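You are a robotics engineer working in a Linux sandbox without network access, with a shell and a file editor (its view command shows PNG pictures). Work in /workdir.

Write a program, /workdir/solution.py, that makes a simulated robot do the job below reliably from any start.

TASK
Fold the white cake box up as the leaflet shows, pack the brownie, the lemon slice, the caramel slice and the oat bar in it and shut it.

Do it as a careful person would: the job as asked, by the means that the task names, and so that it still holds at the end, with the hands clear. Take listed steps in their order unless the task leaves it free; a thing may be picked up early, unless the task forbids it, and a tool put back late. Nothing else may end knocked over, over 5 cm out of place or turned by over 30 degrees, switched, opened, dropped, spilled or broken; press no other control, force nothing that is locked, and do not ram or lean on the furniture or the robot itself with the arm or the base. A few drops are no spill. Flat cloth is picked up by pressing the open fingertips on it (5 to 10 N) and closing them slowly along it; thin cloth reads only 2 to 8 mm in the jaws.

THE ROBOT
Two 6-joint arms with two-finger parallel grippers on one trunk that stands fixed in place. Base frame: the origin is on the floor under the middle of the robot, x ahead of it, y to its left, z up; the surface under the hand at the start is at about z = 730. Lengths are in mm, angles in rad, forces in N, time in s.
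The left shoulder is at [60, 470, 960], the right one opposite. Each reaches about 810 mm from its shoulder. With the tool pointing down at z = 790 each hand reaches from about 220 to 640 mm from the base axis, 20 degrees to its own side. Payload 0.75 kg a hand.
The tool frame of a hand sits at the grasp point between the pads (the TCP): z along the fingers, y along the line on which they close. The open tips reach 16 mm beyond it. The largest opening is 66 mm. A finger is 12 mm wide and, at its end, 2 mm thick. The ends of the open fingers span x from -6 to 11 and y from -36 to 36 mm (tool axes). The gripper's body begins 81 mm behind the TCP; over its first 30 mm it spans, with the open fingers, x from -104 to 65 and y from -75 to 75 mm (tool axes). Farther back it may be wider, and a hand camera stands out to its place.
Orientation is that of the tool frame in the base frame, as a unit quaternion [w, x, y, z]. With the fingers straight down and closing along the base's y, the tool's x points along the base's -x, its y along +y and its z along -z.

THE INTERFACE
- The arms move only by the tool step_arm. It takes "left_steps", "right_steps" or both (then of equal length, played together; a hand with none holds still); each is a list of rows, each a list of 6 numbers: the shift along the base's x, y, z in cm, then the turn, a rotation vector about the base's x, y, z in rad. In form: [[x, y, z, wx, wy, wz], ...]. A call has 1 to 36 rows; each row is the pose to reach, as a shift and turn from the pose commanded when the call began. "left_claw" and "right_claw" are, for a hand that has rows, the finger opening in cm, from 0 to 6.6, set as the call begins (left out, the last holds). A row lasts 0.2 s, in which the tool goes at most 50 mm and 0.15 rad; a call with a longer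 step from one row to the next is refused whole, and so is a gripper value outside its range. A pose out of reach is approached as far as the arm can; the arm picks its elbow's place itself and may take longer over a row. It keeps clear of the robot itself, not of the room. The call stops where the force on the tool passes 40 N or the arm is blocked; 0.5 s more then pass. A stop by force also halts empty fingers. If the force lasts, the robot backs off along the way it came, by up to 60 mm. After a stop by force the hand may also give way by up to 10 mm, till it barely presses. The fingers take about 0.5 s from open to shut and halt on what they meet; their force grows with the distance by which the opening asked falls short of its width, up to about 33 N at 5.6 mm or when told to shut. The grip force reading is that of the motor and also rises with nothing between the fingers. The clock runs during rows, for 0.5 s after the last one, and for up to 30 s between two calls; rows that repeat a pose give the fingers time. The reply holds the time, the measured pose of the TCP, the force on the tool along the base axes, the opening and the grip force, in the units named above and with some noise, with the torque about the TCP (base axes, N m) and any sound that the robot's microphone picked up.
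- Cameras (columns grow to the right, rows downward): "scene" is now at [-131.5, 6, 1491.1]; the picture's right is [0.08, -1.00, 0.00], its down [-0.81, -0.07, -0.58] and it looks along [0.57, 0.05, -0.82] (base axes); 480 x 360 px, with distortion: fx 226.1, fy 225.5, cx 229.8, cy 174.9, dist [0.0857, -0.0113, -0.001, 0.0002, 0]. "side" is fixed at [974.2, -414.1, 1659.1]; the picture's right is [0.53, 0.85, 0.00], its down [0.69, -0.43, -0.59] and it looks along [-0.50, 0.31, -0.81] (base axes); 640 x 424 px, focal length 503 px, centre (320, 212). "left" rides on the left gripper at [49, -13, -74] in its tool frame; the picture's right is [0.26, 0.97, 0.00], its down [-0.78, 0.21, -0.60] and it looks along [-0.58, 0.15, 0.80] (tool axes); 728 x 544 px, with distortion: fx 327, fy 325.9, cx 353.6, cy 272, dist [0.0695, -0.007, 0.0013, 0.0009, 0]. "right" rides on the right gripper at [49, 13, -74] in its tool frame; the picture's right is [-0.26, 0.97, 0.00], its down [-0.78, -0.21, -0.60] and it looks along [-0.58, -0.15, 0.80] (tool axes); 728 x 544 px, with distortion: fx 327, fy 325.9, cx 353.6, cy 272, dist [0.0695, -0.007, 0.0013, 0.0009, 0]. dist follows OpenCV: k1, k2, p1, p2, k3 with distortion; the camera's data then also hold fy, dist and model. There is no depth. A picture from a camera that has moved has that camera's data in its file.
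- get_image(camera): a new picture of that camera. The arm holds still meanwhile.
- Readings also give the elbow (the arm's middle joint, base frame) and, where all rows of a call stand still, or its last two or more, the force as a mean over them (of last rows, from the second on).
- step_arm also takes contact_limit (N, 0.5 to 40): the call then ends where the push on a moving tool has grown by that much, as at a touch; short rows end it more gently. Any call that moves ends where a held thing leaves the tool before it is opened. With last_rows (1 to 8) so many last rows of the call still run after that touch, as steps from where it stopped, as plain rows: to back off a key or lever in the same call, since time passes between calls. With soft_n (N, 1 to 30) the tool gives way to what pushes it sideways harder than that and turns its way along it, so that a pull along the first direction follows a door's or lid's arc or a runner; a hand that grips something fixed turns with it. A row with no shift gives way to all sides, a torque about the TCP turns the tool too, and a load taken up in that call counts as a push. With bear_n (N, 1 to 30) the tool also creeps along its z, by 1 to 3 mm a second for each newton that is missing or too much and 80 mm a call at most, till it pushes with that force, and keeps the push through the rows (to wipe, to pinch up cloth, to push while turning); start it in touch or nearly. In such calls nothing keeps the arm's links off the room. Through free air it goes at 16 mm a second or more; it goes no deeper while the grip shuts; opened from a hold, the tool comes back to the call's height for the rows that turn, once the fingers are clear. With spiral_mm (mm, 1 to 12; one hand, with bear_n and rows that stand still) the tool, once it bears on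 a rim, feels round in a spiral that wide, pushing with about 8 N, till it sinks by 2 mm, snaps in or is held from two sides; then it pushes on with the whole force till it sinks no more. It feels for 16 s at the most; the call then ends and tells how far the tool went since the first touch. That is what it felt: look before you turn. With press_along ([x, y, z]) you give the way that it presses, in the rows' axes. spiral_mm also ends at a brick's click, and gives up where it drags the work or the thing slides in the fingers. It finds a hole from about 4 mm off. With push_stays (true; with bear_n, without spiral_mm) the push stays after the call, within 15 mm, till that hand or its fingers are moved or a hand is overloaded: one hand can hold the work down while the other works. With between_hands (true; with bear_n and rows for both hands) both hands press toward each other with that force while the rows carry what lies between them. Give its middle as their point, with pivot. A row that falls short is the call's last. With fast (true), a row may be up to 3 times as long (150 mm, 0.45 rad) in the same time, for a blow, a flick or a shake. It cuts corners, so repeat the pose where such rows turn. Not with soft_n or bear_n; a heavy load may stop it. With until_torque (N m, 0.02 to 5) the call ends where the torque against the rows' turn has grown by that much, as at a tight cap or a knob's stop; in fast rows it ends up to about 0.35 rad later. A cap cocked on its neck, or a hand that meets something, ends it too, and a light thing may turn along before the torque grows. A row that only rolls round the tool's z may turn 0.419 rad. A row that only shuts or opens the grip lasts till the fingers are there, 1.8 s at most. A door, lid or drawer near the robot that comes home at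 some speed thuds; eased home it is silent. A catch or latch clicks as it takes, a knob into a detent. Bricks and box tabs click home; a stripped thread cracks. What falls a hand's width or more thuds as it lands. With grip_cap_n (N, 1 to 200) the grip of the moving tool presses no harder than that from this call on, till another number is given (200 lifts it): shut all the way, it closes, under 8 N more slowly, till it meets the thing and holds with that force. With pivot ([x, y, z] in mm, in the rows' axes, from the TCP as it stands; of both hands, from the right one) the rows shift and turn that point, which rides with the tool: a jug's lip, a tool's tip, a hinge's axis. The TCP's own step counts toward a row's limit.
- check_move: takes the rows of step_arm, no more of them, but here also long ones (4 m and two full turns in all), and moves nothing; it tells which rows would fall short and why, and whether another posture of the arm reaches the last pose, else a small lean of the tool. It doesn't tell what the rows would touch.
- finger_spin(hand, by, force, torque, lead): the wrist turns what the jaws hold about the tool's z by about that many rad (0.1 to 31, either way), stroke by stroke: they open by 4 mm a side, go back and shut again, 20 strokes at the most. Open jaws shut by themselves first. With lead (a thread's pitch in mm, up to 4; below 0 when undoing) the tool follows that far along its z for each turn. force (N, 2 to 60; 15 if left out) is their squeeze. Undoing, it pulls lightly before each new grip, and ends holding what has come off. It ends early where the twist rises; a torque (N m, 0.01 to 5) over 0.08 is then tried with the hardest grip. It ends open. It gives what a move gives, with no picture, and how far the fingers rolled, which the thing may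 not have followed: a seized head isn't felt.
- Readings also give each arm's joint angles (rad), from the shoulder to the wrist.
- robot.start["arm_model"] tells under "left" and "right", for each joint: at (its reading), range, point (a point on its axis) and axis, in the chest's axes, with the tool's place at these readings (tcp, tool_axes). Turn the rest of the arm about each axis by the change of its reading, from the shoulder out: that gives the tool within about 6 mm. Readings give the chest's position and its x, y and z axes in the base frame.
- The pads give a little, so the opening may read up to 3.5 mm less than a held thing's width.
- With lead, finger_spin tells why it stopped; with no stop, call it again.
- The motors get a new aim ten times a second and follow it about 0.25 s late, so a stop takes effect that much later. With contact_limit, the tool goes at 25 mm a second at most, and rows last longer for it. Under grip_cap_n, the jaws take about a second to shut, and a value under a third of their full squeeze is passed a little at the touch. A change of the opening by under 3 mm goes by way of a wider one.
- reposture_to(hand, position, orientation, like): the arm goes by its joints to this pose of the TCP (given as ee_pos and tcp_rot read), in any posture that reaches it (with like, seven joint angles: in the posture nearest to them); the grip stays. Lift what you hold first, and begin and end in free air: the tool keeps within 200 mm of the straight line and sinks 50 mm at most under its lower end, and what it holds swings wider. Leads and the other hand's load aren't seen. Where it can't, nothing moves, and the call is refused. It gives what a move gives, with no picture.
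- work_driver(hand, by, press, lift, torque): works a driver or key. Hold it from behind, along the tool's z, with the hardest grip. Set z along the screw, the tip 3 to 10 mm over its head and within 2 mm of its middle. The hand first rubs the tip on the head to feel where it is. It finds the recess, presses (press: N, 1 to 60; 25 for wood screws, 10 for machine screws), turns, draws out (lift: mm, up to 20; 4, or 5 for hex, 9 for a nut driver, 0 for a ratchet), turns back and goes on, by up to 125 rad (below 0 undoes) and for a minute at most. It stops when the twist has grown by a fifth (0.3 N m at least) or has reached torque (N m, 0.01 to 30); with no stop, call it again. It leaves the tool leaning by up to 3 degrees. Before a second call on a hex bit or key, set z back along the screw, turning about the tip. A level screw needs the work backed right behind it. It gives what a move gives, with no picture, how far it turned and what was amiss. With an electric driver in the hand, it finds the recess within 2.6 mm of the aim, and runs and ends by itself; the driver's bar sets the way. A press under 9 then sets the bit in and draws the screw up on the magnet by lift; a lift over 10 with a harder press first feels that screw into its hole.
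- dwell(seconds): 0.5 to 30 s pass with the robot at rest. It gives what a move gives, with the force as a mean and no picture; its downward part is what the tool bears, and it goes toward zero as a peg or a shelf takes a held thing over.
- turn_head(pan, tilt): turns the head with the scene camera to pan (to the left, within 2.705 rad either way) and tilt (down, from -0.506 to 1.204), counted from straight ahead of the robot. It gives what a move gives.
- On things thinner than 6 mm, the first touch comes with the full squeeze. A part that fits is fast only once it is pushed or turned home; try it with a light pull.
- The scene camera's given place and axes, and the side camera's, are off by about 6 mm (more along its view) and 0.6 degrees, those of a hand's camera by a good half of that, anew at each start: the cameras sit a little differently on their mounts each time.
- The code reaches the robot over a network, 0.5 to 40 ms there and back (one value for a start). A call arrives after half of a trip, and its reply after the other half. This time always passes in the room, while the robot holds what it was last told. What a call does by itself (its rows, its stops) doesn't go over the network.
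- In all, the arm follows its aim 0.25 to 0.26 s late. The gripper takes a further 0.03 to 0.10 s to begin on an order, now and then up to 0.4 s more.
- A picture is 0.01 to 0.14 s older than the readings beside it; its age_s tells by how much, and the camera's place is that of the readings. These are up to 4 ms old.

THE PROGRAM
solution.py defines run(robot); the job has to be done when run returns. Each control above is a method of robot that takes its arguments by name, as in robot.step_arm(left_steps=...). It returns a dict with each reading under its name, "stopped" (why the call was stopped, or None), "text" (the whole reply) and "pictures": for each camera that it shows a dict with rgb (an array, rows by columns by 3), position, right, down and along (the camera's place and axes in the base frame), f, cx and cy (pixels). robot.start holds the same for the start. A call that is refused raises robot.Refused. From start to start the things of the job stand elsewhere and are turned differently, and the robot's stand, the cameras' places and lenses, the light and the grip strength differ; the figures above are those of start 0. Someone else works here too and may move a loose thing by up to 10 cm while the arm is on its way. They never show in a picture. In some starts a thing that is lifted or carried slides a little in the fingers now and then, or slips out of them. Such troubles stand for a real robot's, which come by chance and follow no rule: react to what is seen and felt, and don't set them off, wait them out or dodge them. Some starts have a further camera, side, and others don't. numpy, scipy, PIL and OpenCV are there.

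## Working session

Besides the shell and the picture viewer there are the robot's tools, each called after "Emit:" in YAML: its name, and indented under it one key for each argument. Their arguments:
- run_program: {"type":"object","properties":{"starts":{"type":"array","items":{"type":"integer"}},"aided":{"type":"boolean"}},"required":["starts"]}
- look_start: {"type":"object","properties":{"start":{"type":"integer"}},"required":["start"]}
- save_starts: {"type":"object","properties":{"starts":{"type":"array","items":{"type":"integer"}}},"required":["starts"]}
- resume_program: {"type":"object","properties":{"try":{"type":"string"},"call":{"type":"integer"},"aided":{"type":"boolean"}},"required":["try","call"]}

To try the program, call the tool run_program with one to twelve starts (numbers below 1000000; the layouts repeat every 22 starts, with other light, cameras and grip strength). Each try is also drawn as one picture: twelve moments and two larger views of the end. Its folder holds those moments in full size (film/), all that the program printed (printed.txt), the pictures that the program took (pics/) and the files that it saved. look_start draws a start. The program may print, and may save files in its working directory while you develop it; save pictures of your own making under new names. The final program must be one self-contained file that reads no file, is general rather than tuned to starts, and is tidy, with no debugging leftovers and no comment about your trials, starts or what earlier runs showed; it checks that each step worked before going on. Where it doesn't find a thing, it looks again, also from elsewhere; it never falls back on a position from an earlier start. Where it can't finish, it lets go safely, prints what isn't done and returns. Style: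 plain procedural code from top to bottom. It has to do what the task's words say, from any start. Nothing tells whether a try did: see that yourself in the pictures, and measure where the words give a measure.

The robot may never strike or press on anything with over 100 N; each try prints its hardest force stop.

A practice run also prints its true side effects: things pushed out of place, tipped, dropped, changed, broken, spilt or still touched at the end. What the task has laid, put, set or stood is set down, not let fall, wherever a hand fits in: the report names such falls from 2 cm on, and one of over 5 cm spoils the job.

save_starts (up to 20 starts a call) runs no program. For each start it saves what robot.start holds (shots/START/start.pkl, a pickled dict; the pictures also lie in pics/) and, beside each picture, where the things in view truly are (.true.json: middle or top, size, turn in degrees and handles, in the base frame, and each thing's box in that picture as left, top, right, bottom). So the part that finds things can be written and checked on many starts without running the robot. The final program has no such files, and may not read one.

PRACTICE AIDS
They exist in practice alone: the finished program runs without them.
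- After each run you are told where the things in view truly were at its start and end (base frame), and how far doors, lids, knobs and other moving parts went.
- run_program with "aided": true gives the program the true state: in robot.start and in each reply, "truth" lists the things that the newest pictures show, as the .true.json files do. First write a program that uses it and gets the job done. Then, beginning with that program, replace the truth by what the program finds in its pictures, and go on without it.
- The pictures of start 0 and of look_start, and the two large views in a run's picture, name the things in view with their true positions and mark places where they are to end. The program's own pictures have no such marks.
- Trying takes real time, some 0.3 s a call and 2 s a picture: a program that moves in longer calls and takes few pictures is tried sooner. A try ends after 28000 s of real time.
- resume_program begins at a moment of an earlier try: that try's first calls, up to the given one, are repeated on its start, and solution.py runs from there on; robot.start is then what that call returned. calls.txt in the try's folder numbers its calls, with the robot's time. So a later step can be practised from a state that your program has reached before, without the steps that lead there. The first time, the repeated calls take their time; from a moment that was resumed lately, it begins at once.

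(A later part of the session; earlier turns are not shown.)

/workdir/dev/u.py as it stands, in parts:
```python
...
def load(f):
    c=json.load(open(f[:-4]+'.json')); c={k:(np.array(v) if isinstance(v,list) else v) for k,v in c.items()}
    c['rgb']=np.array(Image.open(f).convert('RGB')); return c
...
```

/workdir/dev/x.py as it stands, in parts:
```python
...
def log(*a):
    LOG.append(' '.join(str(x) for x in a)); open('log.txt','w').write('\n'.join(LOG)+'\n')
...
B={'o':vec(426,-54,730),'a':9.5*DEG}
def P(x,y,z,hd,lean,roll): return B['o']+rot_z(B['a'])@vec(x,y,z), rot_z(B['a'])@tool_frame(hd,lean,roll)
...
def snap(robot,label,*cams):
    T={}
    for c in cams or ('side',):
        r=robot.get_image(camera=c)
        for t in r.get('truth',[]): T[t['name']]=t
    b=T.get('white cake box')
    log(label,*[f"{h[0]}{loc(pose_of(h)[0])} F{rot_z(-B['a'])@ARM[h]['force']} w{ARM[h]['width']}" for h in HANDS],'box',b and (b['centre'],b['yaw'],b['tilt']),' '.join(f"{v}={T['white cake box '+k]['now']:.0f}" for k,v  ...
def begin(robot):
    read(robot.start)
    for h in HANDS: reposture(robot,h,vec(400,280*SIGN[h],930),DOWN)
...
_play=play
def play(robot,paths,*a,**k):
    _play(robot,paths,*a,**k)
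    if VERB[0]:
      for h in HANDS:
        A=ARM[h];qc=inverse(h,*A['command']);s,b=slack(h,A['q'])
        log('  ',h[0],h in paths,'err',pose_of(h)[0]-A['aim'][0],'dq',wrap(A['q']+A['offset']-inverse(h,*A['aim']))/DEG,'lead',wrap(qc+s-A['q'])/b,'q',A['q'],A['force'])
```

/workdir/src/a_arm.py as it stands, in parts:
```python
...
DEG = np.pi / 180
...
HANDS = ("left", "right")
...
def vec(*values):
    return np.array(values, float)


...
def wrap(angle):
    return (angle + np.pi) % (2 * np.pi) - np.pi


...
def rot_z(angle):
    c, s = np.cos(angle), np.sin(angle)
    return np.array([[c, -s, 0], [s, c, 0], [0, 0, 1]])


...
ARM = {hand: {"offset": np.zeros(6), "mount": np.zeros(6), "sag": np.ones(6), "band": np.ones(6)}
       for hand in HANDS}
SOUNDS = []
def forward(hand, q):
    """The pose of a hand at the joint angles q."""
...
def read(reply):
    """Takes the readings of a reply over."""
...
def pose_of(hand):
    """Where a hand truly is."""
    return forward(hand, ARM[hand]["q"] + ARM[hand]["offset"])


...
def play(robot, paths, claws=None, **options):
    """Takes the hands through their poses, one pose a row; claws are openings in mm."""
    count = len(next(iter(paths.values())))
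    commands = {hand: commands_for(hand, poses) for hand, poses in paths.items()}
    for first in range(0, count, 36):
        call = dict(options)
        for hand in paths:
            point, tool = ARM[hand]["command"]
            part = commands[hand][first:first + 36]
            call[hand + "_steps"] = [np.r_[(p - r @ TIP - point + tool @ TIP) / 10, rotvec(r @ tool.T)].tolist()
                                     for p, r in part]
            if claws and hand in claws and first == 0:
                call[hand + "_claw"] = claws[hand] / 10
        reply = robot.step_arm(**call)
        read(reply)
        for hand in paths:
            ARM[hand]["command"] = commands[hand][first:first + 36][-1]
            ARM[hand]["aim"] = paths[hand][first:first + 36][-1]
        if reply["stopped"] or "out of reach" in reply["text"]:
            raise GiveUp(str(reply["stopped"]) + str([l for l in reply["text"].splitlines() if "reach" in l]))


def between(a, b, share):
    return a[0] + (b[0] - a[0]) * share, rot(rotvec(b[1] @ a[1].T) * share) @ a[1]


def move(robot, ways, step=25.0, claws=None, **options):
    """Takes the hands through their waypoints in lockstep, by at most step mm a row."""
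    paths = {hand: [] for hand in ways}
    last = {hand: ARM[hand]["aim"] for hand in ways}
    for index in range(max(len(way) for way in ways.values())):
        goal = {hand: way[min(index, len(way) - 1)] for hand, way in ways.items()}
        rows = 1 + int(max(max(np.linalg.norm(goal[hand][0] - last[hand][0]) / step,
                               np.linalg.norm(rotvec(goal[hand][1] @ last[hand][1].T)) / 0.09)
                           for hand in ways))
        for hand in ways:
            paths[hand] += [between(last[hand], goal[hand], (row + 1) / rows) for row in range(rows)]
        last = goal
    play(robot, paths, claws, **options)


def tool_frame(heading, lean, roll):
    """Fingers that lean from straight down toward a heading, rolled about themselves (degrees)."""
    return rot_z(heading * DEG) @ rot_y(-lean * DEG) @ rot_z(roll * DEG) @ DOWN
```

View /workdir/start0/pics/000_side.png

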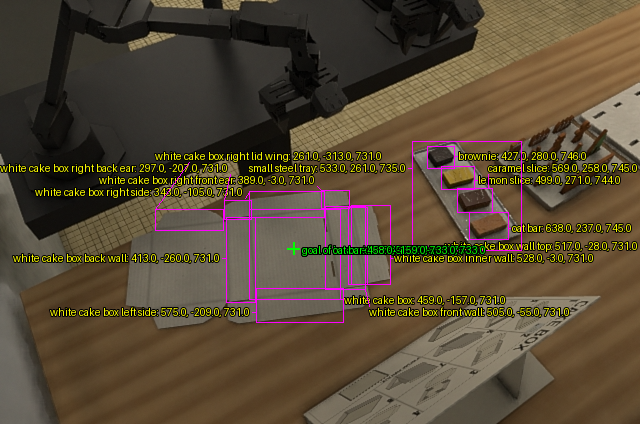

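```bash
cd /workdir && cat runs/011_start13/log.txt; ls runs/011_start13 runs/011_start13/pics shots/13 shots/13/pics; python3 - <<E
import json
for t in json.load(open('shots/13/pics/000_side.true.json')): print(t)
E
```

```text
dragged l[-5.3 59.5  4.8] F[-9.6  8.2 12.3] w0.0 r[   2.9 -166.4    4. ] F[-13.2  -3.2  18.2] w0.0 box ([464.0, -53.0, 731.0], -169.0, 0) Wf=1
near l[-4.6 58.8  4.8] F[-7.1  6.5 12.5] w0.0 r[-162.6  -39.5   13.7] F[-3.1 -3.3  3.9] w0.0 box ([465.0, -54.0, 731.0], -169.0, 0) 
down l[-1.4 56.6  4.7] F[-9.1  9.3 17.6] w0.0 r[-161.9  -39.2    0.8] F[-9.9 -7.9 17.1] w0.0 box ([467.0, -56.0, 731.0], -170.0, 0) 
FAIL stopped in row 6 (right hand): the force on the tool passed its limit at 40 N (the readings are from after the stop); the commanded pose is now the measured one[]
end l[ 0.4 56.4  5.4] F[ 0.1  0.4 -0.9] w0.0 r[-156.4  -35.5    4.6] F[1.  0.5 1.8] w0.0 box ([470.0, -56.0, 731.0], -170.0, 0) 
runs/011_start13:
calls.txt
film
film.png
log.txt
pics
printed.txt
solution.py

runs/011_start13/pics:
000_left.json
000_left.png
000_right.json
000_right.png
000_scene.json
000_scene.png
000_side.json
000_side.png
008_side.json
008_side.png
011_side.json
011_side.png
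013_side.json
013_side.png
014_right.json
014_right.png
016_side.json
016_side.png

shots/13:
pics
start.pkl

shots/13/pics:
000_left.json
000_left.png
000_left.true.json
000_right.json
000_right.png
000_right.true.json
000_scene.json
000_scene.png
000_scene.true.json
000_side.json
000_side.png
000_side.true.json
time_s
things
```

```bash
cd /workdir && python3 - <<E
import json
for t in json.load(open('shots/13/pics/000_side.true.json'))['things']: print(json.dumps(t)[:520])
E
```

```text
{"name": "white cake box", "centre": [426.0, -54.0, 731.0], "size": [203.0, 173.0, 3.0], "yaw": -171.0, "tilt": 0, "foot_top_z": [730.0, 733.0], "box": [268, 170, 381, 256]}
{"name": "brownie", "centre": [276.0, 260.0, 746.0], "size": [52.0, 42.0, 24.0], "yaw": -93.0, "tilt": 0, "foot_top_z": [734.0, 758.0], "box": [287, 342, 321, 374]}
{"name": "white cake box inside", "top": [426.0, -56.0, 733.0], "size": [176.0, 136.0], "yaw": -171.0}
{"name": "lemon slice", "centre": [348.0, 259.0, 744.0], "size": [64.0, 38.0, 21.0], "yaw": -98.0, "tilt": 0, "foot_top_z": [734.0, 755.0], "box": [252, 319, 291, 360]}
{"name": "caramel slice", "centre": [420.0, 253.0, 745.0], "size": [64.0, 38.0, 22.0], "yaw": -100.0, "tilt": 0, "foot_top_z": [734.0, 756.0], "box": [224, 298, 262, 337]}
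{"name": "oat bar", "centre": [491.0, 239.0, 745.0], "size": [75.0, 38.0, 22.0], "yaw": -94.0, "tilt": 0, "foot_top_z": [734.0, 756.0], "box": [199, 274, 239, 314]}
{"name": "chimney biscuit", "centre": [468.0, 478.0, 766.0], "size": [42.0, 8.0, 60.0], "yaw": -90.0, "tilt": 0, "foot_top_z": [736.0, 796.0], "box": [120, 387, 150, 417]}
{"name": "white cake box right front ear", "centre": [282.0, 36.0, 731.0], "handles": [[282.0, 59.0, 731.0]], "moves": "turns", "axis": [0.99, 0.16, 0.0], "pivot": [286.0, 7.0, 731.0], "now": -0.0, "shut_open": [90.0, 0.0], "box": [346, 255, 376, 285]}
{"name": "white cake box right side", "centre": [300.0, -75.0, 731.0], "moves": "turns", "axis": [-0.16, 0.99, 0.0], "pivot": [326.0, -71.0, 731.0], "now": 0.0, "shut_open": [90.0, 0.0], "box": [355, 197, 401, 263]}
{"name": "forked tree biscuit", "centre": [516.0, 478.0, 776.0], "size": [56.0, 8.0, 79.0], "yaw": -90.0, "tilt": 0, "foot_top_z": [737.0, 816.0], "box": [100, 372, 133, 406]}
{"name": "forked tree biscuit", "centre": [564.0, 478.0, 776.0], "size": [56.0, 8.0, 79.0], "yaw": -90.0, "tilt": 0, "foot_top_z": [737.0, 816.0], "box": [80, 357, 115, 390]}
{"name": "white cake box front wall", "centre": [407.0, 57.0, 731.0], "moves": "turns", "axis": [0.99, 0.16, 0.0], "pivot": [411.0, 31.0, 731.0], "now": -0.0, "shut_open": [90.0, 0.0], "box": [257, 225, 354, 277]}
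{"name": "white cake box wall top", "centre": [402.0, 85.0, 731.0], "moves": "turns", "axis": [0.99, 0.16, 0.0], "pivot": [403.0, 82.0, 731.0], "now": -0.0, "shut_open": [90.0, 0.0], "box": [258, 244, 344, 278]}
{"name": "snowman biscuit", "centre": [516.0, 563.0, 775.0], "size": [40.0, 8.0, 78.0], "yaw": -90.0, "tilt": 0, "foot_top_z": [736.0, 814.0], "box": [65, 419, 90, 424]}
{"name": "white cake box right back ear", "centre": [319.0, -185.0, 731.0], "handles": [[327.0, -206.0, 731.0]], "moves": "turns", "axis": [-0.99, -0.16, 0.0], "pivot": [313.0, -157.0, 731.0], "now": 0.0, "shut_open": [90.0, 0.0], "box": [381, 180, 405, 204]}
{"name": "fence biscuit", "centre": [468.0, 563.0, 760.0], "size": [60.0, 8.0, 46.0], "yaw": -90.0, "tilt": 0, "foot_top_z": [737.0, 783.0]}
```

View /workdir/runs/011_start13/pics/014_right.png

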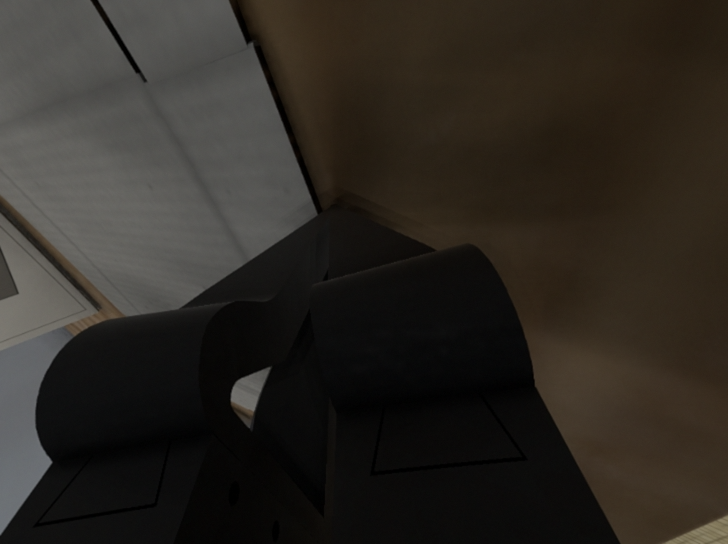

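```bash
cd /workdir && cat > dev/e5.py <<'E'
def exp(robot):
    begin(robot)
    O=(0,35,90)
    for z,st in ((100,25),(15,25),(-4,6)):
        move(robot,{'left':[P(0,70,z,-70,30,0)],'right':[P(0,-170,z,60,10,0)]},st,claws={'left':0,'right':0})
    B['o']=B['o']+[45,0,0]
    move(robot,{'left':[P(0,70,z,-70,30,0),P(0,70,20,-70,30,0)],'right':[P(0,-170,z,60,10,0),P(0,-170,20,60,10,0)]},8)
    b=[t for t in robot.get_image(camera='side')['truth'] if t['name']=='white cake box'][0]
    B['o']=vec(*b['centre'][:2],730);B['a']=(b['yaw']+180)*DEG
    snap(robot,'dragged')
    move(robot,{'right':[P(0,-170,50,60,10,0),P(-160,-40,50,*O),P(-160,-40,10,*O)]})
    snap(robot,'near')
    move(robot,{'left':[P(0,70,-8,-70,30,0)],'right':[P(-160,-40,1.5,*O)]},5)
    snap(robot,'down','side','right')
    move(robot,{'right':[P(-149,-40,1.5,*O)]},3)
    snap(robot,'push','side','right')
    for a in (10,20,30,45,60,75,90):
        move(robot,{'right':[P(-101.6-46*np.cos(a*DEG),-40,1.5+46*np.sin(a*DEG),*O)]},4)
        snap(robot,f'a{a}','side','right')
    move(robot,{'right':[P(-160,-40,60,*O)]},8)
    snap(robot,'rel','side','right')
    robot.dwell(seconds=20)
    snap(robot,'later','side','right')
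E
cat src/a_arm.py dev/x.py dev/e5.py > solution.py
```

```text
(no output)
```

Emit:
run_program:
  starts: [13]
  aided: true

```text
start 13: the program ran to its end; ended at 49 s after 43 calls; force stops 0; side effects: bake box is still touched; picture: runs/013_start13/film.png
truly, at the start (base frame, mm): white cake box middle [426.0, -54.0, 731.0], turned -171.0 degrees; brownie middle [276.0, 260.0, 746.0], turned -93.0 degrees; white cake box inside top [426.0, -56.0, 733.0], turned -171.0 degrees; lemon slice middle [348.0, 259.0, 744.0], turned -98.0 degrees; caramel slice middle [420.0, 253.0, 745.0], turned -100.0 degrees; oat bar middle [491.0, 239.0, 745.0], turned -94.0 degrees; chimney biscuit middle [468.0, 478.0, 766.0], turned -90.0 degrees; white cake box right front ear middle [282.0, 36.0, 731.0], turned to -0.0 degrees (shut 90.0, open 0.0); white cake box right side middle [300.0, -75.0, 731.0], turned to 0.0 degrees (shut 90.0, open 0.0); forked tree biscuit middle [516.0, 478.0, 776.0], turned -90.0 degrees; forked tree biscuit middle [564.0, 478.0, 776.0], turned -90.0 degrees; white cake box front wall middle [407.0, 57.0, 731.0], turned to -0.0 degrees (shut 90.0, open 0.0); white cake box wall top middle [402.0, 85.0, 731.0], turned to -0.0 degrees (shut 90.0, open 0.0); snowman biscuit middle [516.0, 563.0, 775.0], turned -90.0 degrees; white cake box right back ear middle [319.0, -185.0, 731.0], turned to 0.0 degrees (shut 90.0, open 0.0); fence biscuit middle [468.0, 563.0, 760.0], turned -90.0 degrees
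truly, at the end (base frame, mm): white cake box middle [463.0, -55.0, 731.0], turned -170.0 degrees; brownie middle [276.0, 260.0, 746.0], turned -93.0 degrees; white cake box inside top [463.0, -57.0, 733.0], turned -170.0 degrees; lemon slice middle [348.0, 259.0, 744.0], turned -98.0 degrees; caramel slice middle [420.0, 253.0, 745.0], turned -100.0 degrees; oat bar middle [491.0, 239.0, 745.0], turned -94.0 degrees; white cake box front wall middle [443.0, 56.0, 731.0], turned to 0.0 degrees (shut 90.0, open 0.0); white cake box wall top middle [438.0, 84.0, 732.0], turned to -0.0 degrees (shut 90.0, open 0.0); white cake box right side middle [337.0, -77.0, 732.0], turned to 0.2 degrees (shut 90.0, open 0.0); white cake box inner wall middle [433.0, 112.0, 732.0], turned to -0.0 degrees (shut 90.0, open 0.0); white cake box right back ear middle [357.0, -187.0, 732.0], turned to 0.0 degrees (shut 90.0, open 0.0); white cake box left front ear middle [568.0, 78.0, 732.0], turned to 0.0 degrees (shut 90.0, open 0.0); white cake box right front ear middle [318.0, 34.0, 732.0], turned to 0.1 degrees (shut 90.0, open 0.0); white cake box left side middle [588.0, -33.0, 732.0], turned to 0.1 degrees (shut 90.0, open 0.0); white cake box back wall middle [482.0, -165.0, 731.0], turned to 0.0 degrees (shut 90.0, open 0.0); white cake box right lid wing middle [387.0, -295.0, 732.0], turned to 0.6 degrees (shut 90.0, open 0.0)
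truly, parts that move: white cake box right front ear turns from 90 (shut) to 0 (open) degrees: -0 at the start, -0 to 0.1 on the way, 0.1 at the end; white cake box right side turns from 90 (shut) to 0 (open) degrees: 0 at the start, 0 to 0.2 on the way, 0.2 at the end; white cake box front wall turns from 90 (shut) to 0 (open) degrees: -0 at the start, -0 to -0 on the way, 0 at the end; white cake box wall top turns from 90 (shut) to 0 (open) degrees: -0 at the start, -0 to -0 on the way, -0 at the end; white cake box right back ear turns from 90 (shut) to 0 (open) degrees: 0 at the start, 0 to 0 on the way, 0 at the end; white cake box inner wall turns from 90 (shut) to 0 (open) degrees: -0 at the start, -0 to -0 on the way, -0 at the end; white cake box right lid wing turns from 90 (shut) to 0 (open) degrees: 0 at the start, 0 to 0.6 on the way, 0.6 at the end; white cake box lid turns from 90 (shut) to 0 (open) degrees: 0 at the start, 0 to 0 on the way, 0 at the end
```

```bash
cd /workdir && cat $(ls -dt runs/*|head -1)/log.txt
```

```text
dragged l[11.3 66.9 20.2] F[ 5.8 -7.8 -5.1] w0.0 r[   4.7 -174.4   17.3] F[ 1.9  0.7 -4.2] w0.0 box ([461.0, -52.0, 732.0], -170.0, 0) Wn=1 Wf=1
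near l[11.1 67.4 20.3] F[ 5.2 -6.4 -3.6] w0.0 r[-160.2  -38.8   10.6] F[-0.7 -2.5  3.2] w0.0 box ([461.0, -52.0, 732.0], -170.0, 0) Wn=1
down l[ 6.9 67.   4.9] F[ 0.3  2.1 12.5] w0.0 r[-159.8  -39.9    1.2] F[-2.1 -3.3  3.9] w0.0 box ([462.0, -54.0, 731.0], -170.0, 0) Wn=1
push l[ 7.1 66.8  4.8] F[-0.2  2.8 12.3] w0.0 r[-153.6  -38.5    0.9] F[-7.6 -7.   5.4] w0.0 box ([462.0, -54.0, 731.0], -170.0, 0) Wn=1
a10 l[ 7.3 66.5  4.9] F[ 1.   2.2 13.2] w0.0 r[-145.4  -39.6   10.3] F[-0.4 -0.4 -4.7] w0.0 box ([463.0, -54.0, 731.0], -170.0, 0) Wn=1
a20 l[ 7.2 66.5  4.9] F[ 0.6  2.5 12.5] w0.0 r[-143.7  -39.7   17.6] F[-0.5  0.1 -4.9] w0.0 box ([463.0, -55.0, 731.0], -170.0, 0) Wn=1
a30 l[ 7.2 66.5  4.9] F[ 0.6  2.3 12.5] w0.0 r[-141.6  -39.    24.6] F[-1.2 -1.9 -4.3] w0.0 box ([463.0, -55.0, 731.0], -170.0, 0) Wn=1
a45 l[ 7.2 66.5  4.9] F[ 0.6  1.8 12.1] w0.0 r[-134.4  -39.9   33.3] F[-1.2 -0.7 -4.9] w0.0 box ([463.0, -55.0, 731.0], -170.0, 0) Wn=1
a60 l[ 7.2 66.5  4.9] F[-0.4  2.6 13. ] w0.0 r[-124.9  -39.8   41.3] F[-1.5 -1.1 -4.3] w0.0 box ([463.0, -55.0, 731.0], -170.0, 0) Wn=1
a75 l[ 7.2 66.4  4.9] F[ 0.4  2.2 12.5] w0.0 r[-113.2  -39.8   45.6] F[-3.6 -3.6  1.5] w0.0 box ([463.0, -55.0, 731.0], -170.0, 0) Wn=1
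a90 l[ 7.2 66.4  4.9] F[-0.9  3.3 13.2] w0.0 r[-101.8  -40.    46.9] F[-3.6 -4.8  2.4] w0.0 box ([463.0, -55.0, 731.0], -170.0, 0) Wn=1
rel l[ 7.3 66.4  4.9] F[-0.1  1.5 12.1] w0.0 r[-159.1  -39.6   59.7] F[ 3.7  5.  -3.7] w0.0 box ([463.0, -55.0, 731.0], -170.0, 0) Wn=1
later l[ 7.3 66.4  4.9] F[-0.1  1.5 12.1] w0.0 r[-159.1  -39.6   59.7] F[ 3.7  5.  -3.7] w0.0 box ([463.0, -55.0, 731.0], -170.0, 0) Wn=1
```

```bash
cd /workdir && python3 - <<E
import sys; sys.path.insert(0,'dev')
from u import *
f=sorted(glob.glob('runs/013_start13/pics/*right.png'))[1:4]
ims=[]
for x in f:
    a=np.array(Image.open(x).convert('RGB')).astype(float)[140:280,250:420]
    a=np.clip((a/255)**.5*330,0,255).astype(np.uint8); ims.append(cv2.resize(a,None,fx=3,fy=3,interpolation=cv2.INTER_CUBIC))
Image.fromarray(np.hstack(ims)).save('pics/a.png')
E
```

```text
(no output)
```

View /workdir/pics/a.png

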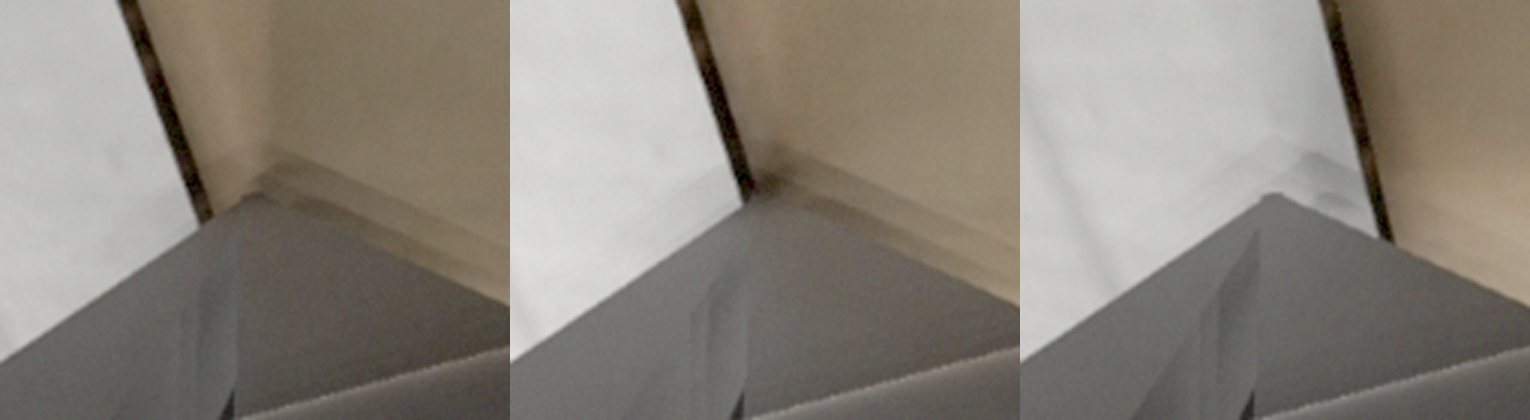

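```bash
cd /workdir && python3 - <<'E'
s=open('src/a_arm.py').read()
a=s.index('        if reply["stopped"] or')
b=s.index('def between')
s=s[:a]+'''        if reply["stopped"] or "out of reach" in reply["text"]:
            SOUNDS.append(str(reply["stopped"]) + str([l for l in reply["text"].splitlines() if "reach" in l]))
            for hand in HANDS:
                ARM[hand]["command"] = forward(hand, ARM[hand]["q"])
                ARM[hand]["aim"] = pose_of(hand)
            return False
    return True


'''+s[b:]
s=s.replace("    play(robot, paths, claws, **options)\n","    return play(robot, paths, claws, **options)\n")
open('src/a_arm.py','w').write(s)
s=open('dev/x.py').read()
s=s.replace("    _play(robot,paths,*a,**k)\n","    r=_play(robot,paths,*a,**k)\n")+"    return r\n"
s+='''def sync(robot,cam='side'):
    b=[t for t in robot.get_image(camera=cam)['truth'] if t['name']=='white cake box']
    if b: B['o']=vec(*b[0]['centre'][:2],730);B['a']=wrap((b[0]['yaw']+180)*DEG)
'''
open('dev/x.py','w').write(s)
E
cat > dev/e5.py <<'E'
def exp(robot):
    begin(robot)
    for z,st in ((100,25),(15,25),(-4,6)):
        move(robot,{'left':[P(0,70,z,-70,30,0)],'right':[P(0,-170,z,60,10,0)]},st,claws={'left':0,'right':0})
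    B['o']=B['o']+[45,0,0]
    move(robot,{'left':[P(0,70,z,-70,30,0),P(0,70,20,-70,30,0)],'right':[P(0,-170,z,60,10,0),P(0,-170,20,60,10,0)]},8)
    sync(robot)
    move(robot,{'left':[P(0,70,-12,-70,30,0)],'right':[P(0,-170,50,60,10,0)]},5)
    for O,w,dx,push,z0 in (((0,35,90),0,0,8,0),((0,0,90),20,10,5,.5),((0,25,0),0,0,6,2),((0,25,90),0,0,8,0)):
        def Q(x,y,z):
            p,R=P(x,y,z,*O); return p+rot_z(B['a'])@vec(dx,0,0),R
        if w: O=(0,-20,90); z0+=3.4; dx=9.4;O=(0,20,90)
        log(O,w)
        move(robot,{'right':[Q(-160,-40,50),Q(-160,-40,10)]},claws={'right':w})
        move(robot,{'right':[Q(-158,-40,z0)]},4)
        snap(robot,'down','right')
        move(robot,{'right':[Q(-153+push,-40,z0)]},3)
        snap(robot,'push','right')
        for z in (2,4,7,12):
            move(robot,{'right':[Q(-153+push,-40,z0+z)]},1)
            snap(robot,f'z{z}','right')
        move(robot,{'right':[Q(-165,-40,20)]},5)
        snap(robot,'rel','right')
E
cat src/a_arm.py dev/x.py dev/e5.py > solution.py
```

```text
(no output)
```

Emit:
run_program:
  starts: [13]
  aided: true

```text
start 13: the program ran to its end; ended at 65 s after 68 calls; force stops 0; side effects: bake box is still touched; picture: runs/014_start13/film.png
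truly, at the start (base frame, mm): white cake box middle [426.0, -54.0, 731.0], turned -171.0 degrees; brownie middle [276.0, 260.0, 746.0], turned -93.0 degrees; white cake box inside top [426.0, -56.0, 733.0], turned -171.0 degrees; lemon slice middle [348.0, 259.0, 744.0], turned -98.0 degrees; caramel slice middle [420.0, 253.0, 745.0], turned -100.0 degrees; oat bar middle [491.0, 239.0, 745.0], turned -94.0 degrees; chimney biscuit middle [468.0, 478.0, 766.0], turned -90.0 degrees; white cake box right front ear middle [282.0, 36.0, 731.0], turned to -0.0 degrees (shut 90.0, open 0.0); white cake box right side middle [300.0, -75.0, 731.0], turned to 0.0 degrees (shut 90.0, open 0.0); forked tree biscuit middle [516.0, 478.0, 776.0], turned -90.0 degrees; forked tree biscuit middle [564.0, 478.0, 776.0], turned -90.0 degrees; white cake box front wall middle [407.0, 57.0, 731.0], turned to -0.0 degrees (shut 90.0, open 0.0); white cake box wall top middle [402.0, 85.0, 731.0], turned to -0.0 degrees (shut 90.0, open 0.0); snowman biscuit middle [516.0, 563.0, 775.0], turned -90.0 degrees; white cake box right back ear middle [319.0, -185.0, 731.0], turned to 0.0 degrees (shut 90.0, open 0.0); fence biscuit middle [468.0, 563.0, 760.0], turned -90.0 degrees
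truly, at the end (base frame, mm): white cake box middle [467.0, -56.0, 731.0], turned -169.0 degrees; brownie middle [276.0, 260.0, 746.0], turned -93.0 degrees; white cake box inside top [467.0, -58.0, 733.0], turned -169.0 degrees; lemon slice middle [348.0, 259.0, 744.0], turned -98.0 degrees; caramel slice middle [420.0, 253.0, 745.0], turned -100.0 degrees; oat bar middle [491.0, 239.0, 745.0], turned -94.0 degrees; white cake box front wall middle [446.0, 54.0, 732.0], turned to 0.0 degrees (shut 90.0, open 0.0); white cake box right side middle [342.0, -80.0, 731.0], turned to 0.0 degrees (shut 90.0, open 0.0); white cake box wall top middle [440.0, 82.0, 732.0], turned to -0.0 degrees (shut 90.0, open 0.0); white cake box inner wall middle [435.0, 110.0, 732.0], turned to -0.0 degrees (shut 90.0, open 0.0); white cake box right back ear middle [364.0, -190.0, 732.0], turned to 0.1 degrees (shut 90.0, open 0.0); white cake box left front ear middle [570.0, 78.0, 732.0], turned to 0.0 degrees (shut 90.0, open 0.0); white cake box right front ear middle [321.0, 30.0, 732.0], turned to 0.1 degrees (shut 90.0, open 0.0); white cake box left side middle [592.0, -32.0, 732.0], turned to 0.1 degrees (shut 90.0, open 0.0); white cake box back wall middle [489.0, -166.0, 731.0], turned to -0.0 degrees (shut 90.0, open 0.0); white cake box right lid wing middle [395.0, -297.0, 732.0], turned to 0.6 degrees (shut 90.0, open 0.0)
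truly, parts that move: white cake box right front ear turns from 90 (shut) to 0 (open) degrees: -0 at the start, -0 to 0.1 on the way, 0.1 at the end; white cake box right side turns from 90 (shut) to 0 (open) degrees: 0 at the start, 0 to 0.5 on the way, 0 at the end; white cake box front wall turns from 90 (shut) to 0 (open) degrees: -0 at the start, -0 to -0 on the way, 0 at the end; white cake box wall top turns from 90 (shut) to 0 (open) degrees: -0 at the start, -0 to -0 on the way, -0 at the end; white cake box right back ear turns from 90 (shut) to 0 (open) degrees: 0 at the start, 0 to 0.1 on the way, 0.1 at the end; white cake box inner wall turns from 90 (shut) to 0 (open) degrees: -0 at the start, -0 to -0 on the way, -0 at the end; white cake box right lid wing turns from 90 (shut) to 0 (open) degrees: 0 at the start, 0 to 0.7 on the way, 0.6 at the end; white cake box lid turns from 90 (shut) to 0 (open) degrees: 0 at the start, 0 to 0 on the way, 0 at the end
```

```bash
cd /workdir && cat $(ls -dt runs/*|head -1)/log.txt
```

```text
(0, 35, 90) 0
down l[ 8.4 63.7  4.7] F[-1.3  4.4 16. ] w0.0 r[-155.5  -39.7    2.2] F[-2.5 -3.3  3. ] w0.0 box ([464.0, -56.0, 731.0], -170.0, 0) Wn=1 None["right hand out of reach, approached as far as the arm can: row 9 (row 9: the arm would meet the robot's body; short by 3.0 mm and 0.017 rad)"]
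push l[ 8.7 63.6  4.8] F[ 0.9  2.8 14.5] w0.0 r[-151.7  -35.2    1. ] F[-9.3 -5.4  4.7] w0.0 box ([464.0, -56.0, 731.0], -170.0, 0) Wn=1
z2 l[ 9.  63.6  4.9] F[-0.3  3.  14.3] w0.0 r[-151.4  -34.3    1. ] F[-5.6  1.1 -5. ] w0.0 box ([465.0, -56.0, 731.0], -170.0, 0) Wn=1
z4 l[ 9.2 63.4  4.9] F[-0.2  3.6 14.8] w0.0 r[-142.2  -42.3    5.6] F[ 3.2  3.4 -5.9] w0.0 box ([465.0, -56.0, 731.0], -170.0, 0) Wn=1
z7 l[ 9.2 63.4  4.9] F[ 0.7  2.5 14.2] w0.0 r[-143.2  -41.5    7.8] F[ 2.4  3.5 -5.9] w0.0 box ([465.0, -56.0, 731.0], -170.0, 0) Wn=1
z12 l[ 9.1 63.3  4.9] F[-0.4  3.3 14.4] w0.0 r[-143.4  -40.9   13.3] F[ 2.9  3.  -5.9] w0.0 box ([465.0, -56.0, 731.0], -170.0, 0) Wn=1
rel l[ 9.1 63.3  4.9] F[ 0.4  2.9 13.9] w0.0 r[-159.1  -40.9   21.1] F[ 3.9  5.3 -5.8] w0.0 box ([465.0, -56.0, 731.0], -170.0, 0) Wn=1
(0, 20, 90) 20
down l[ 9.1 63.3  4.9] F[-0.5  2.5 13.7] w0.0 r[-143.7  -39.6    4.9] F[-2.8 -3.5  2.7] w19.8 box ([465.0, -56.0, 731.0], -170.0, 0) Wn=1
push l[ 9.2 63.4  4.9] F[ 1.1  1.7 13.7] w0.0 r[-139.6  -39.1    4.7] F[-12.2  -9.   10.2] w20.5 box ([465.0, -56.0, 731.0], -170.0, 0) Wn=1
z2 l[ 9.2 63.3  4.9] F[-0.1  3.2 14.1] w0.0 r[-139.7  -39.2    4.6] F[-0.4  5.1 -3.9] w20.5 box ([465.0, -56.0, 731.0], -170.0, 0) Wn=1
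z4 l[ 9.2 63.3  4.9] F[-0.1  2.7 14.4] w0.0 r[-140.   -39.9    5.5] F[-0.4  3.3 -4.5] w20.7 box ([465.0, -56.0, 731.0], -170.0, 0) Wn=1
z7 l[ 9.2 63.3  4.9] F[-0.4  3.  14.5] w0.0 r[-135.   -42.9    9.8] F[ 1.6  3.5 -4.4] w20.0 box ([465.0, -56.0, 731.0], -170.0, 0) Wn=1
z12 l[ 9.2 63.3  4.9] F[ 0.5  2.1 14.4] w0.0 r[-136.1  -43.    14.3] F[ 1.3  1.4 -5.1] w20.0 box ([465.0, -56.0, 731.0], -170.0, 0) Wn=1
rel l[ 9.2 63.3  4.9] F[ 0.7  2.5 14.1] w0.0 r[-151.3  -41.3   20.5] F[ 4.   5.2 -4.5] w20.0 box ([465.0, -56.0, 731.0], -170.0, 0) Wn=1
(0, 25, 0) 0
down l[ 9.2 63.2  4.9] F[ 0.3  2.7 13.6] w0.0 r[-152.7  -39.7    2.9] F[-4.4 -6.6  4.3] w0.1 box ([465.0, -56.0, 731.0], -170.0, 0) Wn=1
push l[ 9.5 63.1  4.9] F[ 1.   1.3 12.9] w0.0 r[-149.2  -39.5    3.2] F[-12.3  -9.    9. ] w0.1 box ([465.0, -56.0, 731.0], -170.0, 0) Wn=1
z2 l[ 9.5 63.1  4.9] F[-0.6  2.6 13.8] w0.0 r[-149.2  -39.5    3.3] F[-2.2  2.  -1.6] w0.1 box ([465.0, -56.0, 731.0], -170.0, 0) Wn=1
z4 l[ 9.5 63.1  4.9] F[-0.1  2.8 14.6] w0.0 r[-146.7  -41.8    4.8] F[-1.4  0.8 -3.5] w0.1 box ([465.0, -56.0, 731.0], -170.0, 0) Wn=1
z7 l[ 9.4 63.1  4.9] F[-0.1  4.  14. ] w0.0 r[-146.2  -42.9    6.6] F[-0.3  1.  -5.1] w0.1 box ([465.0, -56.0, 731.0], -170.0, 0) Wn=1
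z12 l[ 9.4 63.1  4.9] F[ 0.4  2.7 14.5] w0.0 r[-145.4  -41.5   13.3] F[ 2.8  3.  -5.1] w0.1 box ([465.0, -56.0, 731.0], -170.0, 0) Wn=1
rel l[ 9.4 63.1  4.9] F[ 0.1  1.7 13.1] w0.0 r[-159.8  -41.    21.2] F[ 4.7  4.2 -3.6] w0.1 box ([465.0, -56.0, 731.0], -170.0, 0) Wn=1
(0, 25, 90) 0
down l[ 9.4 63.1  4.9] F[ 0.4  2.1 13.5] w0.0 r[-153.8  -40.5    0.8] F[-4.3 -3.   4.6] w0.1 box ([465.0, -56.0, 731.0], -170.0, 0) Wn=1
push l[10.2 63.3  5.1] F[ 1.8  0.2 11.7] w0.0 r[-148.6  -34.9    1. ] F[-10.5  -4.7   7. ] w0.1 box ([467.0, -56.0, 731.0], -169.0, 0) Wn=1
z2 l[10.2 63.3  5. ] F[ 1.5  2.1 14. ] w0.0 r[-148.4  -36.1    0.9] F[-6.  -1.  -4.5] w0.1 box ([467.0, -56.0, 731.0], -169.0, 0) Wn=1
z4 l[10.2 63.3  5. ] F[-0.   2.  12.8] w0.0 r[-148.5  -37.3    1.2] F[-1.4  4.5 -6. ] w0.1 box ([467.0, -56.0, 731.0], -169.0, 0) Wn=1
z7 l[10.2 63.3  5. ] F[ 0.1  2.7 13.7] w0.0 r[-141.1  -42.6    6. ] F[ 2.2  2.9 -5.1] w0.1 box ([467.0, -56.0, 731.0], -169.0, 0) Wn=1
z12 l[10.2 63.3  5.1] F[ 0.3  1.7 14. ] w0.0 r[-141.9  -42.3   11. ] F[ 2.7  3.3 -3.8] w0.1 box ([467.0, -56.0, 731.0], -169.0, 0) Wn=1
rel l[10.2 63.3  5.1] F[ 0.6  1.2 13.2] w0.0 r[-160.3  -41.1   21.1] F[ 3.9  4.5 -4.6] w0.1 box ([467.0, -56.0, 731.0], -169.0, 0) Wn=1
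```

```bash
cd /workdir && cat > dev/e5.py <<'E'
def exp(robot):
    begin(robot)
    for z,st in ((100,25),(15,25),(-4,6)):
        move(robot,{'left':[P(0,70,z,-70,30,0)],'right':[P(0,-170,z,60,10,0)]},st,claws={'left':0,'right':0})
    B['o']=B['o']+[50,0,0]
    move(robot,{'left':[P(0,70,z,-70,30,0),P(0,70,20,-70,30,0)],'right':[P(0,-170,z,60,10,0),P(0,-170,20,60,10,0)]},8)
    sync(robot)
    move(robot,{'left':[P(0,70,-25,-70,30,0)],'right':[P(0,-170,50,60,10,0)]},5)
    for O,w,dx,push,z0 in (((0,20,90),20,9.4,15,3.4),((0,25,90),0,0,20,0)):
        def Q(x,y,z):
            p,R=P(x,y,z,*O); return p+rot_z(B['a'])@vec(dx,0,0),R
        log(O,w)
        move(robot,{'right':[Q(-160,-40,50),Q(-160,-40,10)]},claws={'right':w})
        move(robot,{'right':[Q(-158,-40,z0)]},4)
        snap(robot,'down','right')
        move(robot,{'right':[Q(-153+push,-40-push/2,z0)]},3)
        snap(robot,'push','right')
        for z in (2,3,4,5,6,7,8,10,12,16):
            move(robot,{'right':[Q(-153+push,-40-push/2,z0+z)]},1)
            snap(robot,f'z{z}','right')
        move(robot,{'right':[Q(-165,-40,20)]},5)
        snap(robot,'rel','right')
E
cat src/a_arm.py dev/x.py dev/e5.py > solution.py
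```

```text
(no output)
```

Emit:
run_program:
  starts: [13]
  aided: true

```text
start 13: the program ran to its end; ended at 49 s after 62 calls; force stops 0; side effects: bake box is still touched; picture: runs/015_start13/film.png
truly, at the start (base frame, mm): white cake box middle [426.0, -54.0, 731.0], turned -171.0 degrees; brownie middle [276.0, 260.0, 746.0], turned -93.0 degrees; white cake box inside top [426.0, -56.0, 733.0], turned -171.0 degrees; lemon slice middle [348.0, 259.0, 744.0], turned -98.0 degrees; caramel slice middle [420.0, 253.0, 745.0], turned -100.0 degrees; oat bar middle [491.0, 239.0, 745.0], turned -94.0 degrees; chimney biscuit middle [468.0, 478.0, 766.0], turned -90.0 degrees; white cake box right front ear middle [282.0, 36.0, 731.0], turned to -0.0 degrees (shut 90.0, open 0.0); white cake box right side middle [300.0, -75.0, 731.0], turned to 0.0 degrees (shut 90.0, open 0.0); forked tree biscuit middle [516.0, 478.0, 776.0], turned -90.0 degrees; forked tree biscuit middle [564.0, 478.0, 776.0], turned -90.0 degrees; white cake box front wall middle [407.0, 57.0, 731.0], turned to -0.0 degrees (shut 90.0, open 0.0); white cake box wall top middle [402.0, 85.0, 731.0], turned to -0.0 degrees (shut 90.0, open 0.0); snowman biscuit middle [516.0, 563.0, 775.0], turned -90.0 degrees; white cake box right back ear middle [319.0, -185.0, 731.0], turned to 0.0 degrees (shut 90.0, open 0.0); fence biscuit middle [468.0, 563.0, 760.0], turned -90.0 degrees
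truly, at the end (base frame, mm): white cake box middle [478.0, -59.0, 731.0], turned -169.0 degrees; brownie middle [276.0, 260.0, 746.0], turned -93.0 degrees; white cake box inside top [478.0, -61.0, 733.0], turned -169.0 degrees; lemon slice middle [348.0, 259.0, 744.0], turned -98.0 degrees; caramel slice middle [420.0, 253.0, 745.0], turned -100.0 degrees; oat bar middle [491.0, 239.0, 745.0], turned -94.0 degrees; white cake box front wall middle [456.0, 51.0, 732.0], turned to 0.0 degrees (shut 90.0, open 0.0); white cake box right side middle [353.0, -84.0, 732.0], turned to 0.5 degrees (shut 90.0, open 0.0); white cake box wall top middle [450.0, 79.0, 732.0], turned to 0.0 degrees (shut 90.0, open 0.0); white cake box inner wall middle [445.0, 107.0, 732.0], turned to 0.0 degrees (shut 90.0, open 0.0); white cake box right back ear middle [375.0, -194.0, 732.0], turned to 0.0 degrees (shut 90.0, open 0.0); white cake box left front ear middle [580.0, 76.0, 732.0], turned to 0.0 degrees (shut 90.0, open 0.0); white cake box right front ear middle [331.0, 26.0, 732.0], turned to 0.1 degrees (shut 90.0, open 0.0); white cake box left side middle [603.0, -34.0, 732.0], turned to 0.1 degrees (shut 90.0, open 0.0); white cake box back wall middle [500.0, -169.0, 731.0], turned to 0.0 degrees (shut 90.0, open 0.0); white cake box right lid wing middle [407.0, -300.0, 732.0], turned to 0.6 degrees (shut 90.0, open 0.0)
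truly, parts that move: white cake box right front ear turns from 90 (shut) to 0 (open) degrees: -0 at the start, -0 to 0.1 on the way, 0.1 at the end; white cake box right side turns from 90 (shut) to 0 (open) degrees: 0 at the start, 0 to 6.8 on the way, 0.5 at the end; white cake box front wall turns from 90 (shut) to 0 (open) degrees: -0 at the start, -0 to 0.1 on the way, 0 at the end; white cake box wall top turns from 90 (shut) to 0 (open) degrees: -0 at the start, -0 to -0 on the way, 0 at the end; white cake box right back ear turns from 90 (shut) to 0 (open) degrees: 0 at the start, 0 to 0 on the way, 0 at the end; white cake box inner wall turns from 90 (shut) to 0 (open) degrees: -0 at the start, -0 to -0 on the way, 0 at the end; white cake box right lid wing turns from 90 (shut) to 0 (open) degrees: 0 at the start, 0 to 0.6 on the way, 0.6 at the end; white cake box lid turns from 90 (shut) to 0 (open) degrees: 0 at the start, 0 to 0 on the way, -0 at the end
```

```bash
cd /workdir && cat $(ls -dt runs/*|head -1)/log.txt
```

```text
(0, 20, 90) 20
down l[11.7 59.1  4.7] F[-3.7  8.7 23.3] w0.0 r[-148.7  -40.1    4.5] F[-5.1 -4.4  5.4] w20.2 box ([470.0, -59.0, 731.0], -171.0, 0) Wn=1
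push l[11.9 59.   4.6] F[-4.   6.9 23.4] w0.0 r[-140.2  -39.5    4.5] F[-14.5  -7.3  10.7] w21.6 box ([470.0, -59.0, 731.0], -171.0, 0) Wn=1
z2 l[13.  58.8  5. ] F[-2.2  6.3 21.3] w0.0 r[-138.8  -40.7    4.6] F[-7.   0.6 -3. ] w21.3 box ([472.0, -59.0, 731.0], -171.0, 0) Wn=1
z3 l[13.2 58.6  5. ] F[-2.8  6.6 21.4] w0.0 r[-138.5  -41.2    4.9] F[-9.7 -1.1 -4. ] w21.4 box ([472.0, -59.0, 731.0], -171.0, 0) Sn=1 Wn=1
z4 l[13.2 58.6  5. ] F[-2.4  6.7 20.8] w0.0 r[-138.2  -41.5    5. ] F[-7.6  0.4 -4.4] w21.4 box ([472.0, -59.0, 731.0], -171.0, 0) Sn=1 Wn=1
z5 l[13.2 58.5  5.1] F[-2.7  4.7 21. ] w0.0 r[-138.2  -41.7    5. ] F[-6.  -0.2 -5.4] w20.8 box ([472.0, -59.0, 731.0], -170.0, 0) Sn=1 Wn=1
z6 l[13.3 58.5  5. ] F[-2.6  6.1 21.1] w0.0 r[-137.9  -41.9    5.4] F[-4.2  3.2 -5.7] w21.5 box ([473.0, -59.0, 731.0], -170.0, 0) Sn=1 Wn=1
z7 l[13.6 58.3  5.1] F[-2.1  3.9 20.2] w0.0 r[-137.3  -42.2    5.9] F[-2.9  2.8 -5.5] w21.6 box ([473.0, -59.0, 731.0], -170.0, 0) Sn=2 Wn=1
z8 l[13.6 58.3  5. ] F[-2.5  4.7 21.1] w0.0 r[-137.2  -42.4    6.5] F[-3.6  1.9 -7.4] w21.5 box ([473.0, -59.0, 731.0], -170.0, 0) Sn=2 Wn=1
z10 l[13.7 58.3  5. ] F[-1.9  4.8 20.6] w0.0 r[-136.8  -42.3    8.1] F[-2.1  3.6 -7. ] w21.5 box ([473.0, -59.0, 731.0], -170.0, 0) Sn=4 Wn=1
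z12 l[13.8 58.2  5.1] F[-2.6  4.2 20.3] w0.0 r[-136.7  -42.5   10.7] F[-1.9  4.6 -7.4] w21.4 box ([473.0, -59.0, 731.0], -170.0, 0) Sn=7 Wn=1
z16 l[13.7 58.2  5.1] F[-3.2  4.9 22.1] w0.0 r[-129.5  -48.4   18. ] F[ 1.7  2.1 -4.6] w20.0 box ([473.0, -59.0, 731.0], -170.0, 0) Wn=1
rel l[13.8 58.1  5.1] F[-2.4  5.4 20.9] w0.0 r[-156.   -39.9   19.2] F[ 4.3  4.7 -4. ] w20.0 box ([473.0, -60.0, 731.0], -170.0, 0) Wn=1
(0, 25, 90) 0
down l[13.8 58.1  5. ] F[-1.   4.8 20.4] w0.0 r[-157.9  -39.9    0.7] F[-5.3 -5.8  7.9] w0.0 box ([473.0, -60.0, 731.0], -170.0, 0) Wn=1
push l[14.  58.1  4.9] F[-2.1  5.1 19.9] w0.0 r[-148.5  -36.9    0.7] F[-16.8  -6.1  14.5] w0.0 box ([473.0, -60.0, 731.0], -170.0, 0) Wn=1
z2 l[15.1 57.7  4.8] F[-0.6  2.4 18.9] w0.0 r[-144.7  -38.9    0.9] F[-6.1  2.5 -2.4] w0.0 box ([476.0, -59.0, 731.0], -169.0, 0) Wn=1
z3 l[15.4 57.8  4.8] F[-0.6  1.9 18.4] w0.0 r[-144.1  -40.9    0.7] F[-6.9  0.7 -4.3] w0.0 box ([477.0, -59.0, 731.0], -169.0, 0) Wn=1
z4 l[15.4 57.8  4.8] F[-0.5  2.9 18.5] w0.0 r[-143.9  -41.8    1. ] F[-6.9  1.3 -4.9] w0.0 box ([477.0, -59.0, 731.0], -169.0, 0) Wn=1
z5 l[15.6 57.7  4.8] F[ 1.2  2.4 17.8] w0.0 r[-143.5  -42.     1.4] F[-6.7  1.5 -4.9] w0.0 box ([477.0, -59.0, 731.0], -169.0, 0) Sn=1 Wn=1
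z6 l[15.8 58.   4.7] F[ 0.4  2.8 18.2] w0.0 r[-143.5  -41.8    1.8] F[-5.2  4.2 -3.9] w0.0 box ([478.0, -59.0, 731.0], -169.0, 0) Sn=1 Wn=1
z7 l[15.9 58.1  4.7] F[ 1.1  1.9 18.2] w0.0 r[-142.9  -41.6    2.8] F[-5.6  2.2 -5.5] w0.0 box ([478.0, -59.0, 731.0], -169.0, 0) Sn=1 Wn=1
z8 l[15.9 58.   4.7] F[-1.1  4.1 19.9] w0.0 r[-131.3  -50.7    8.1] F[-0.6  0.2 -4.9] w0.0 box ([478.0, -59.0, 731.0], -169.0, 0) Wn=1
z10 l[15.9 58.   4.7] F[-1.2  3.2 19.3] w0.0 r[-134.   -48.8    9.2] F[ 0.2  2.  -4.2] w0.0 box ([478.0, -59.0, 731.0], -169.0, 0) Wn=1
z12 l[15.9 58.   4.7] F[-0.7  2.7 20.6] w0.0 r[-133.7  -49.7   11.2] F[ 2.7  4.3 -5.2] w0.0 box ([478.0, -59.0, 731.0], -169.0, 0) Wn=1
z16 l[15.9 58.   4.7] F[ 0.   2.5 19.6] w0.0 r[-133.4  -50.2   14.6] F[ 3.8  5.2 -5.6] w0.0 box ([478.0, -59.0, 731.0], -169.0, 0) Wn=1
rel l[15.9 58.   4.7] F[-0.5  2.3 19.8] w0.0 r[-165.5  -40.5   19.7] F[ 3.4  5.  -4.5] w0.0 box ([478.0, -59.0, 731.0], -169.0, 0) Wn=1
```

```bash
cd /workdir && cat > dev/e5.py <<'E'
def exp(robot):
    begin(robot)
    def Q(xin,zin,lean,w,y=-20):
        return P(xin-w/2*np.cos(lean*DEG),y,zin-w/2*np.sin(lean*DEG),0,lean,90)
    move(robot,{'right':[Q(-90.6,60,2.2,66),Q(-90.6,12,2.2,66)]},claws={'right':66})
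    snap(robot,'above','right')
    move(robot,{'right':[Q(-90.6,-4,2.2,66)]},4)
    snap(robot,'down','right')
    move(robot,{'right':[Q(-90.6,-4,2.2,62)]*5},4,claws={'right':0},grip_cap_n=12)
    snap(robot,'grip','right')
    for lean in (-5,-15,-25,-35):
        move(robot,{'right':[Q(-90.6,-4,l,ARM['right']['width']) for l in (lean+5,lean)]},4)
        snap(robot,f'l{lean}','right','side')
    move(robot,{'right':[ARM['right']['aim']]*2},claws={'right':66})
    snap(robot,'open','right','side')
    move(robot,{'right':[Q(-100,30,-35,66),Q(-100,70,0,66)]},8)
    snap(robot,'rel','right','side')
    robot.dwell(seconds=20)
    snap(robot,'later','right','side')
E
cat src/a_arm.py dev/x.py dev/e5.py > solution.py
```

```text
(no output)
```

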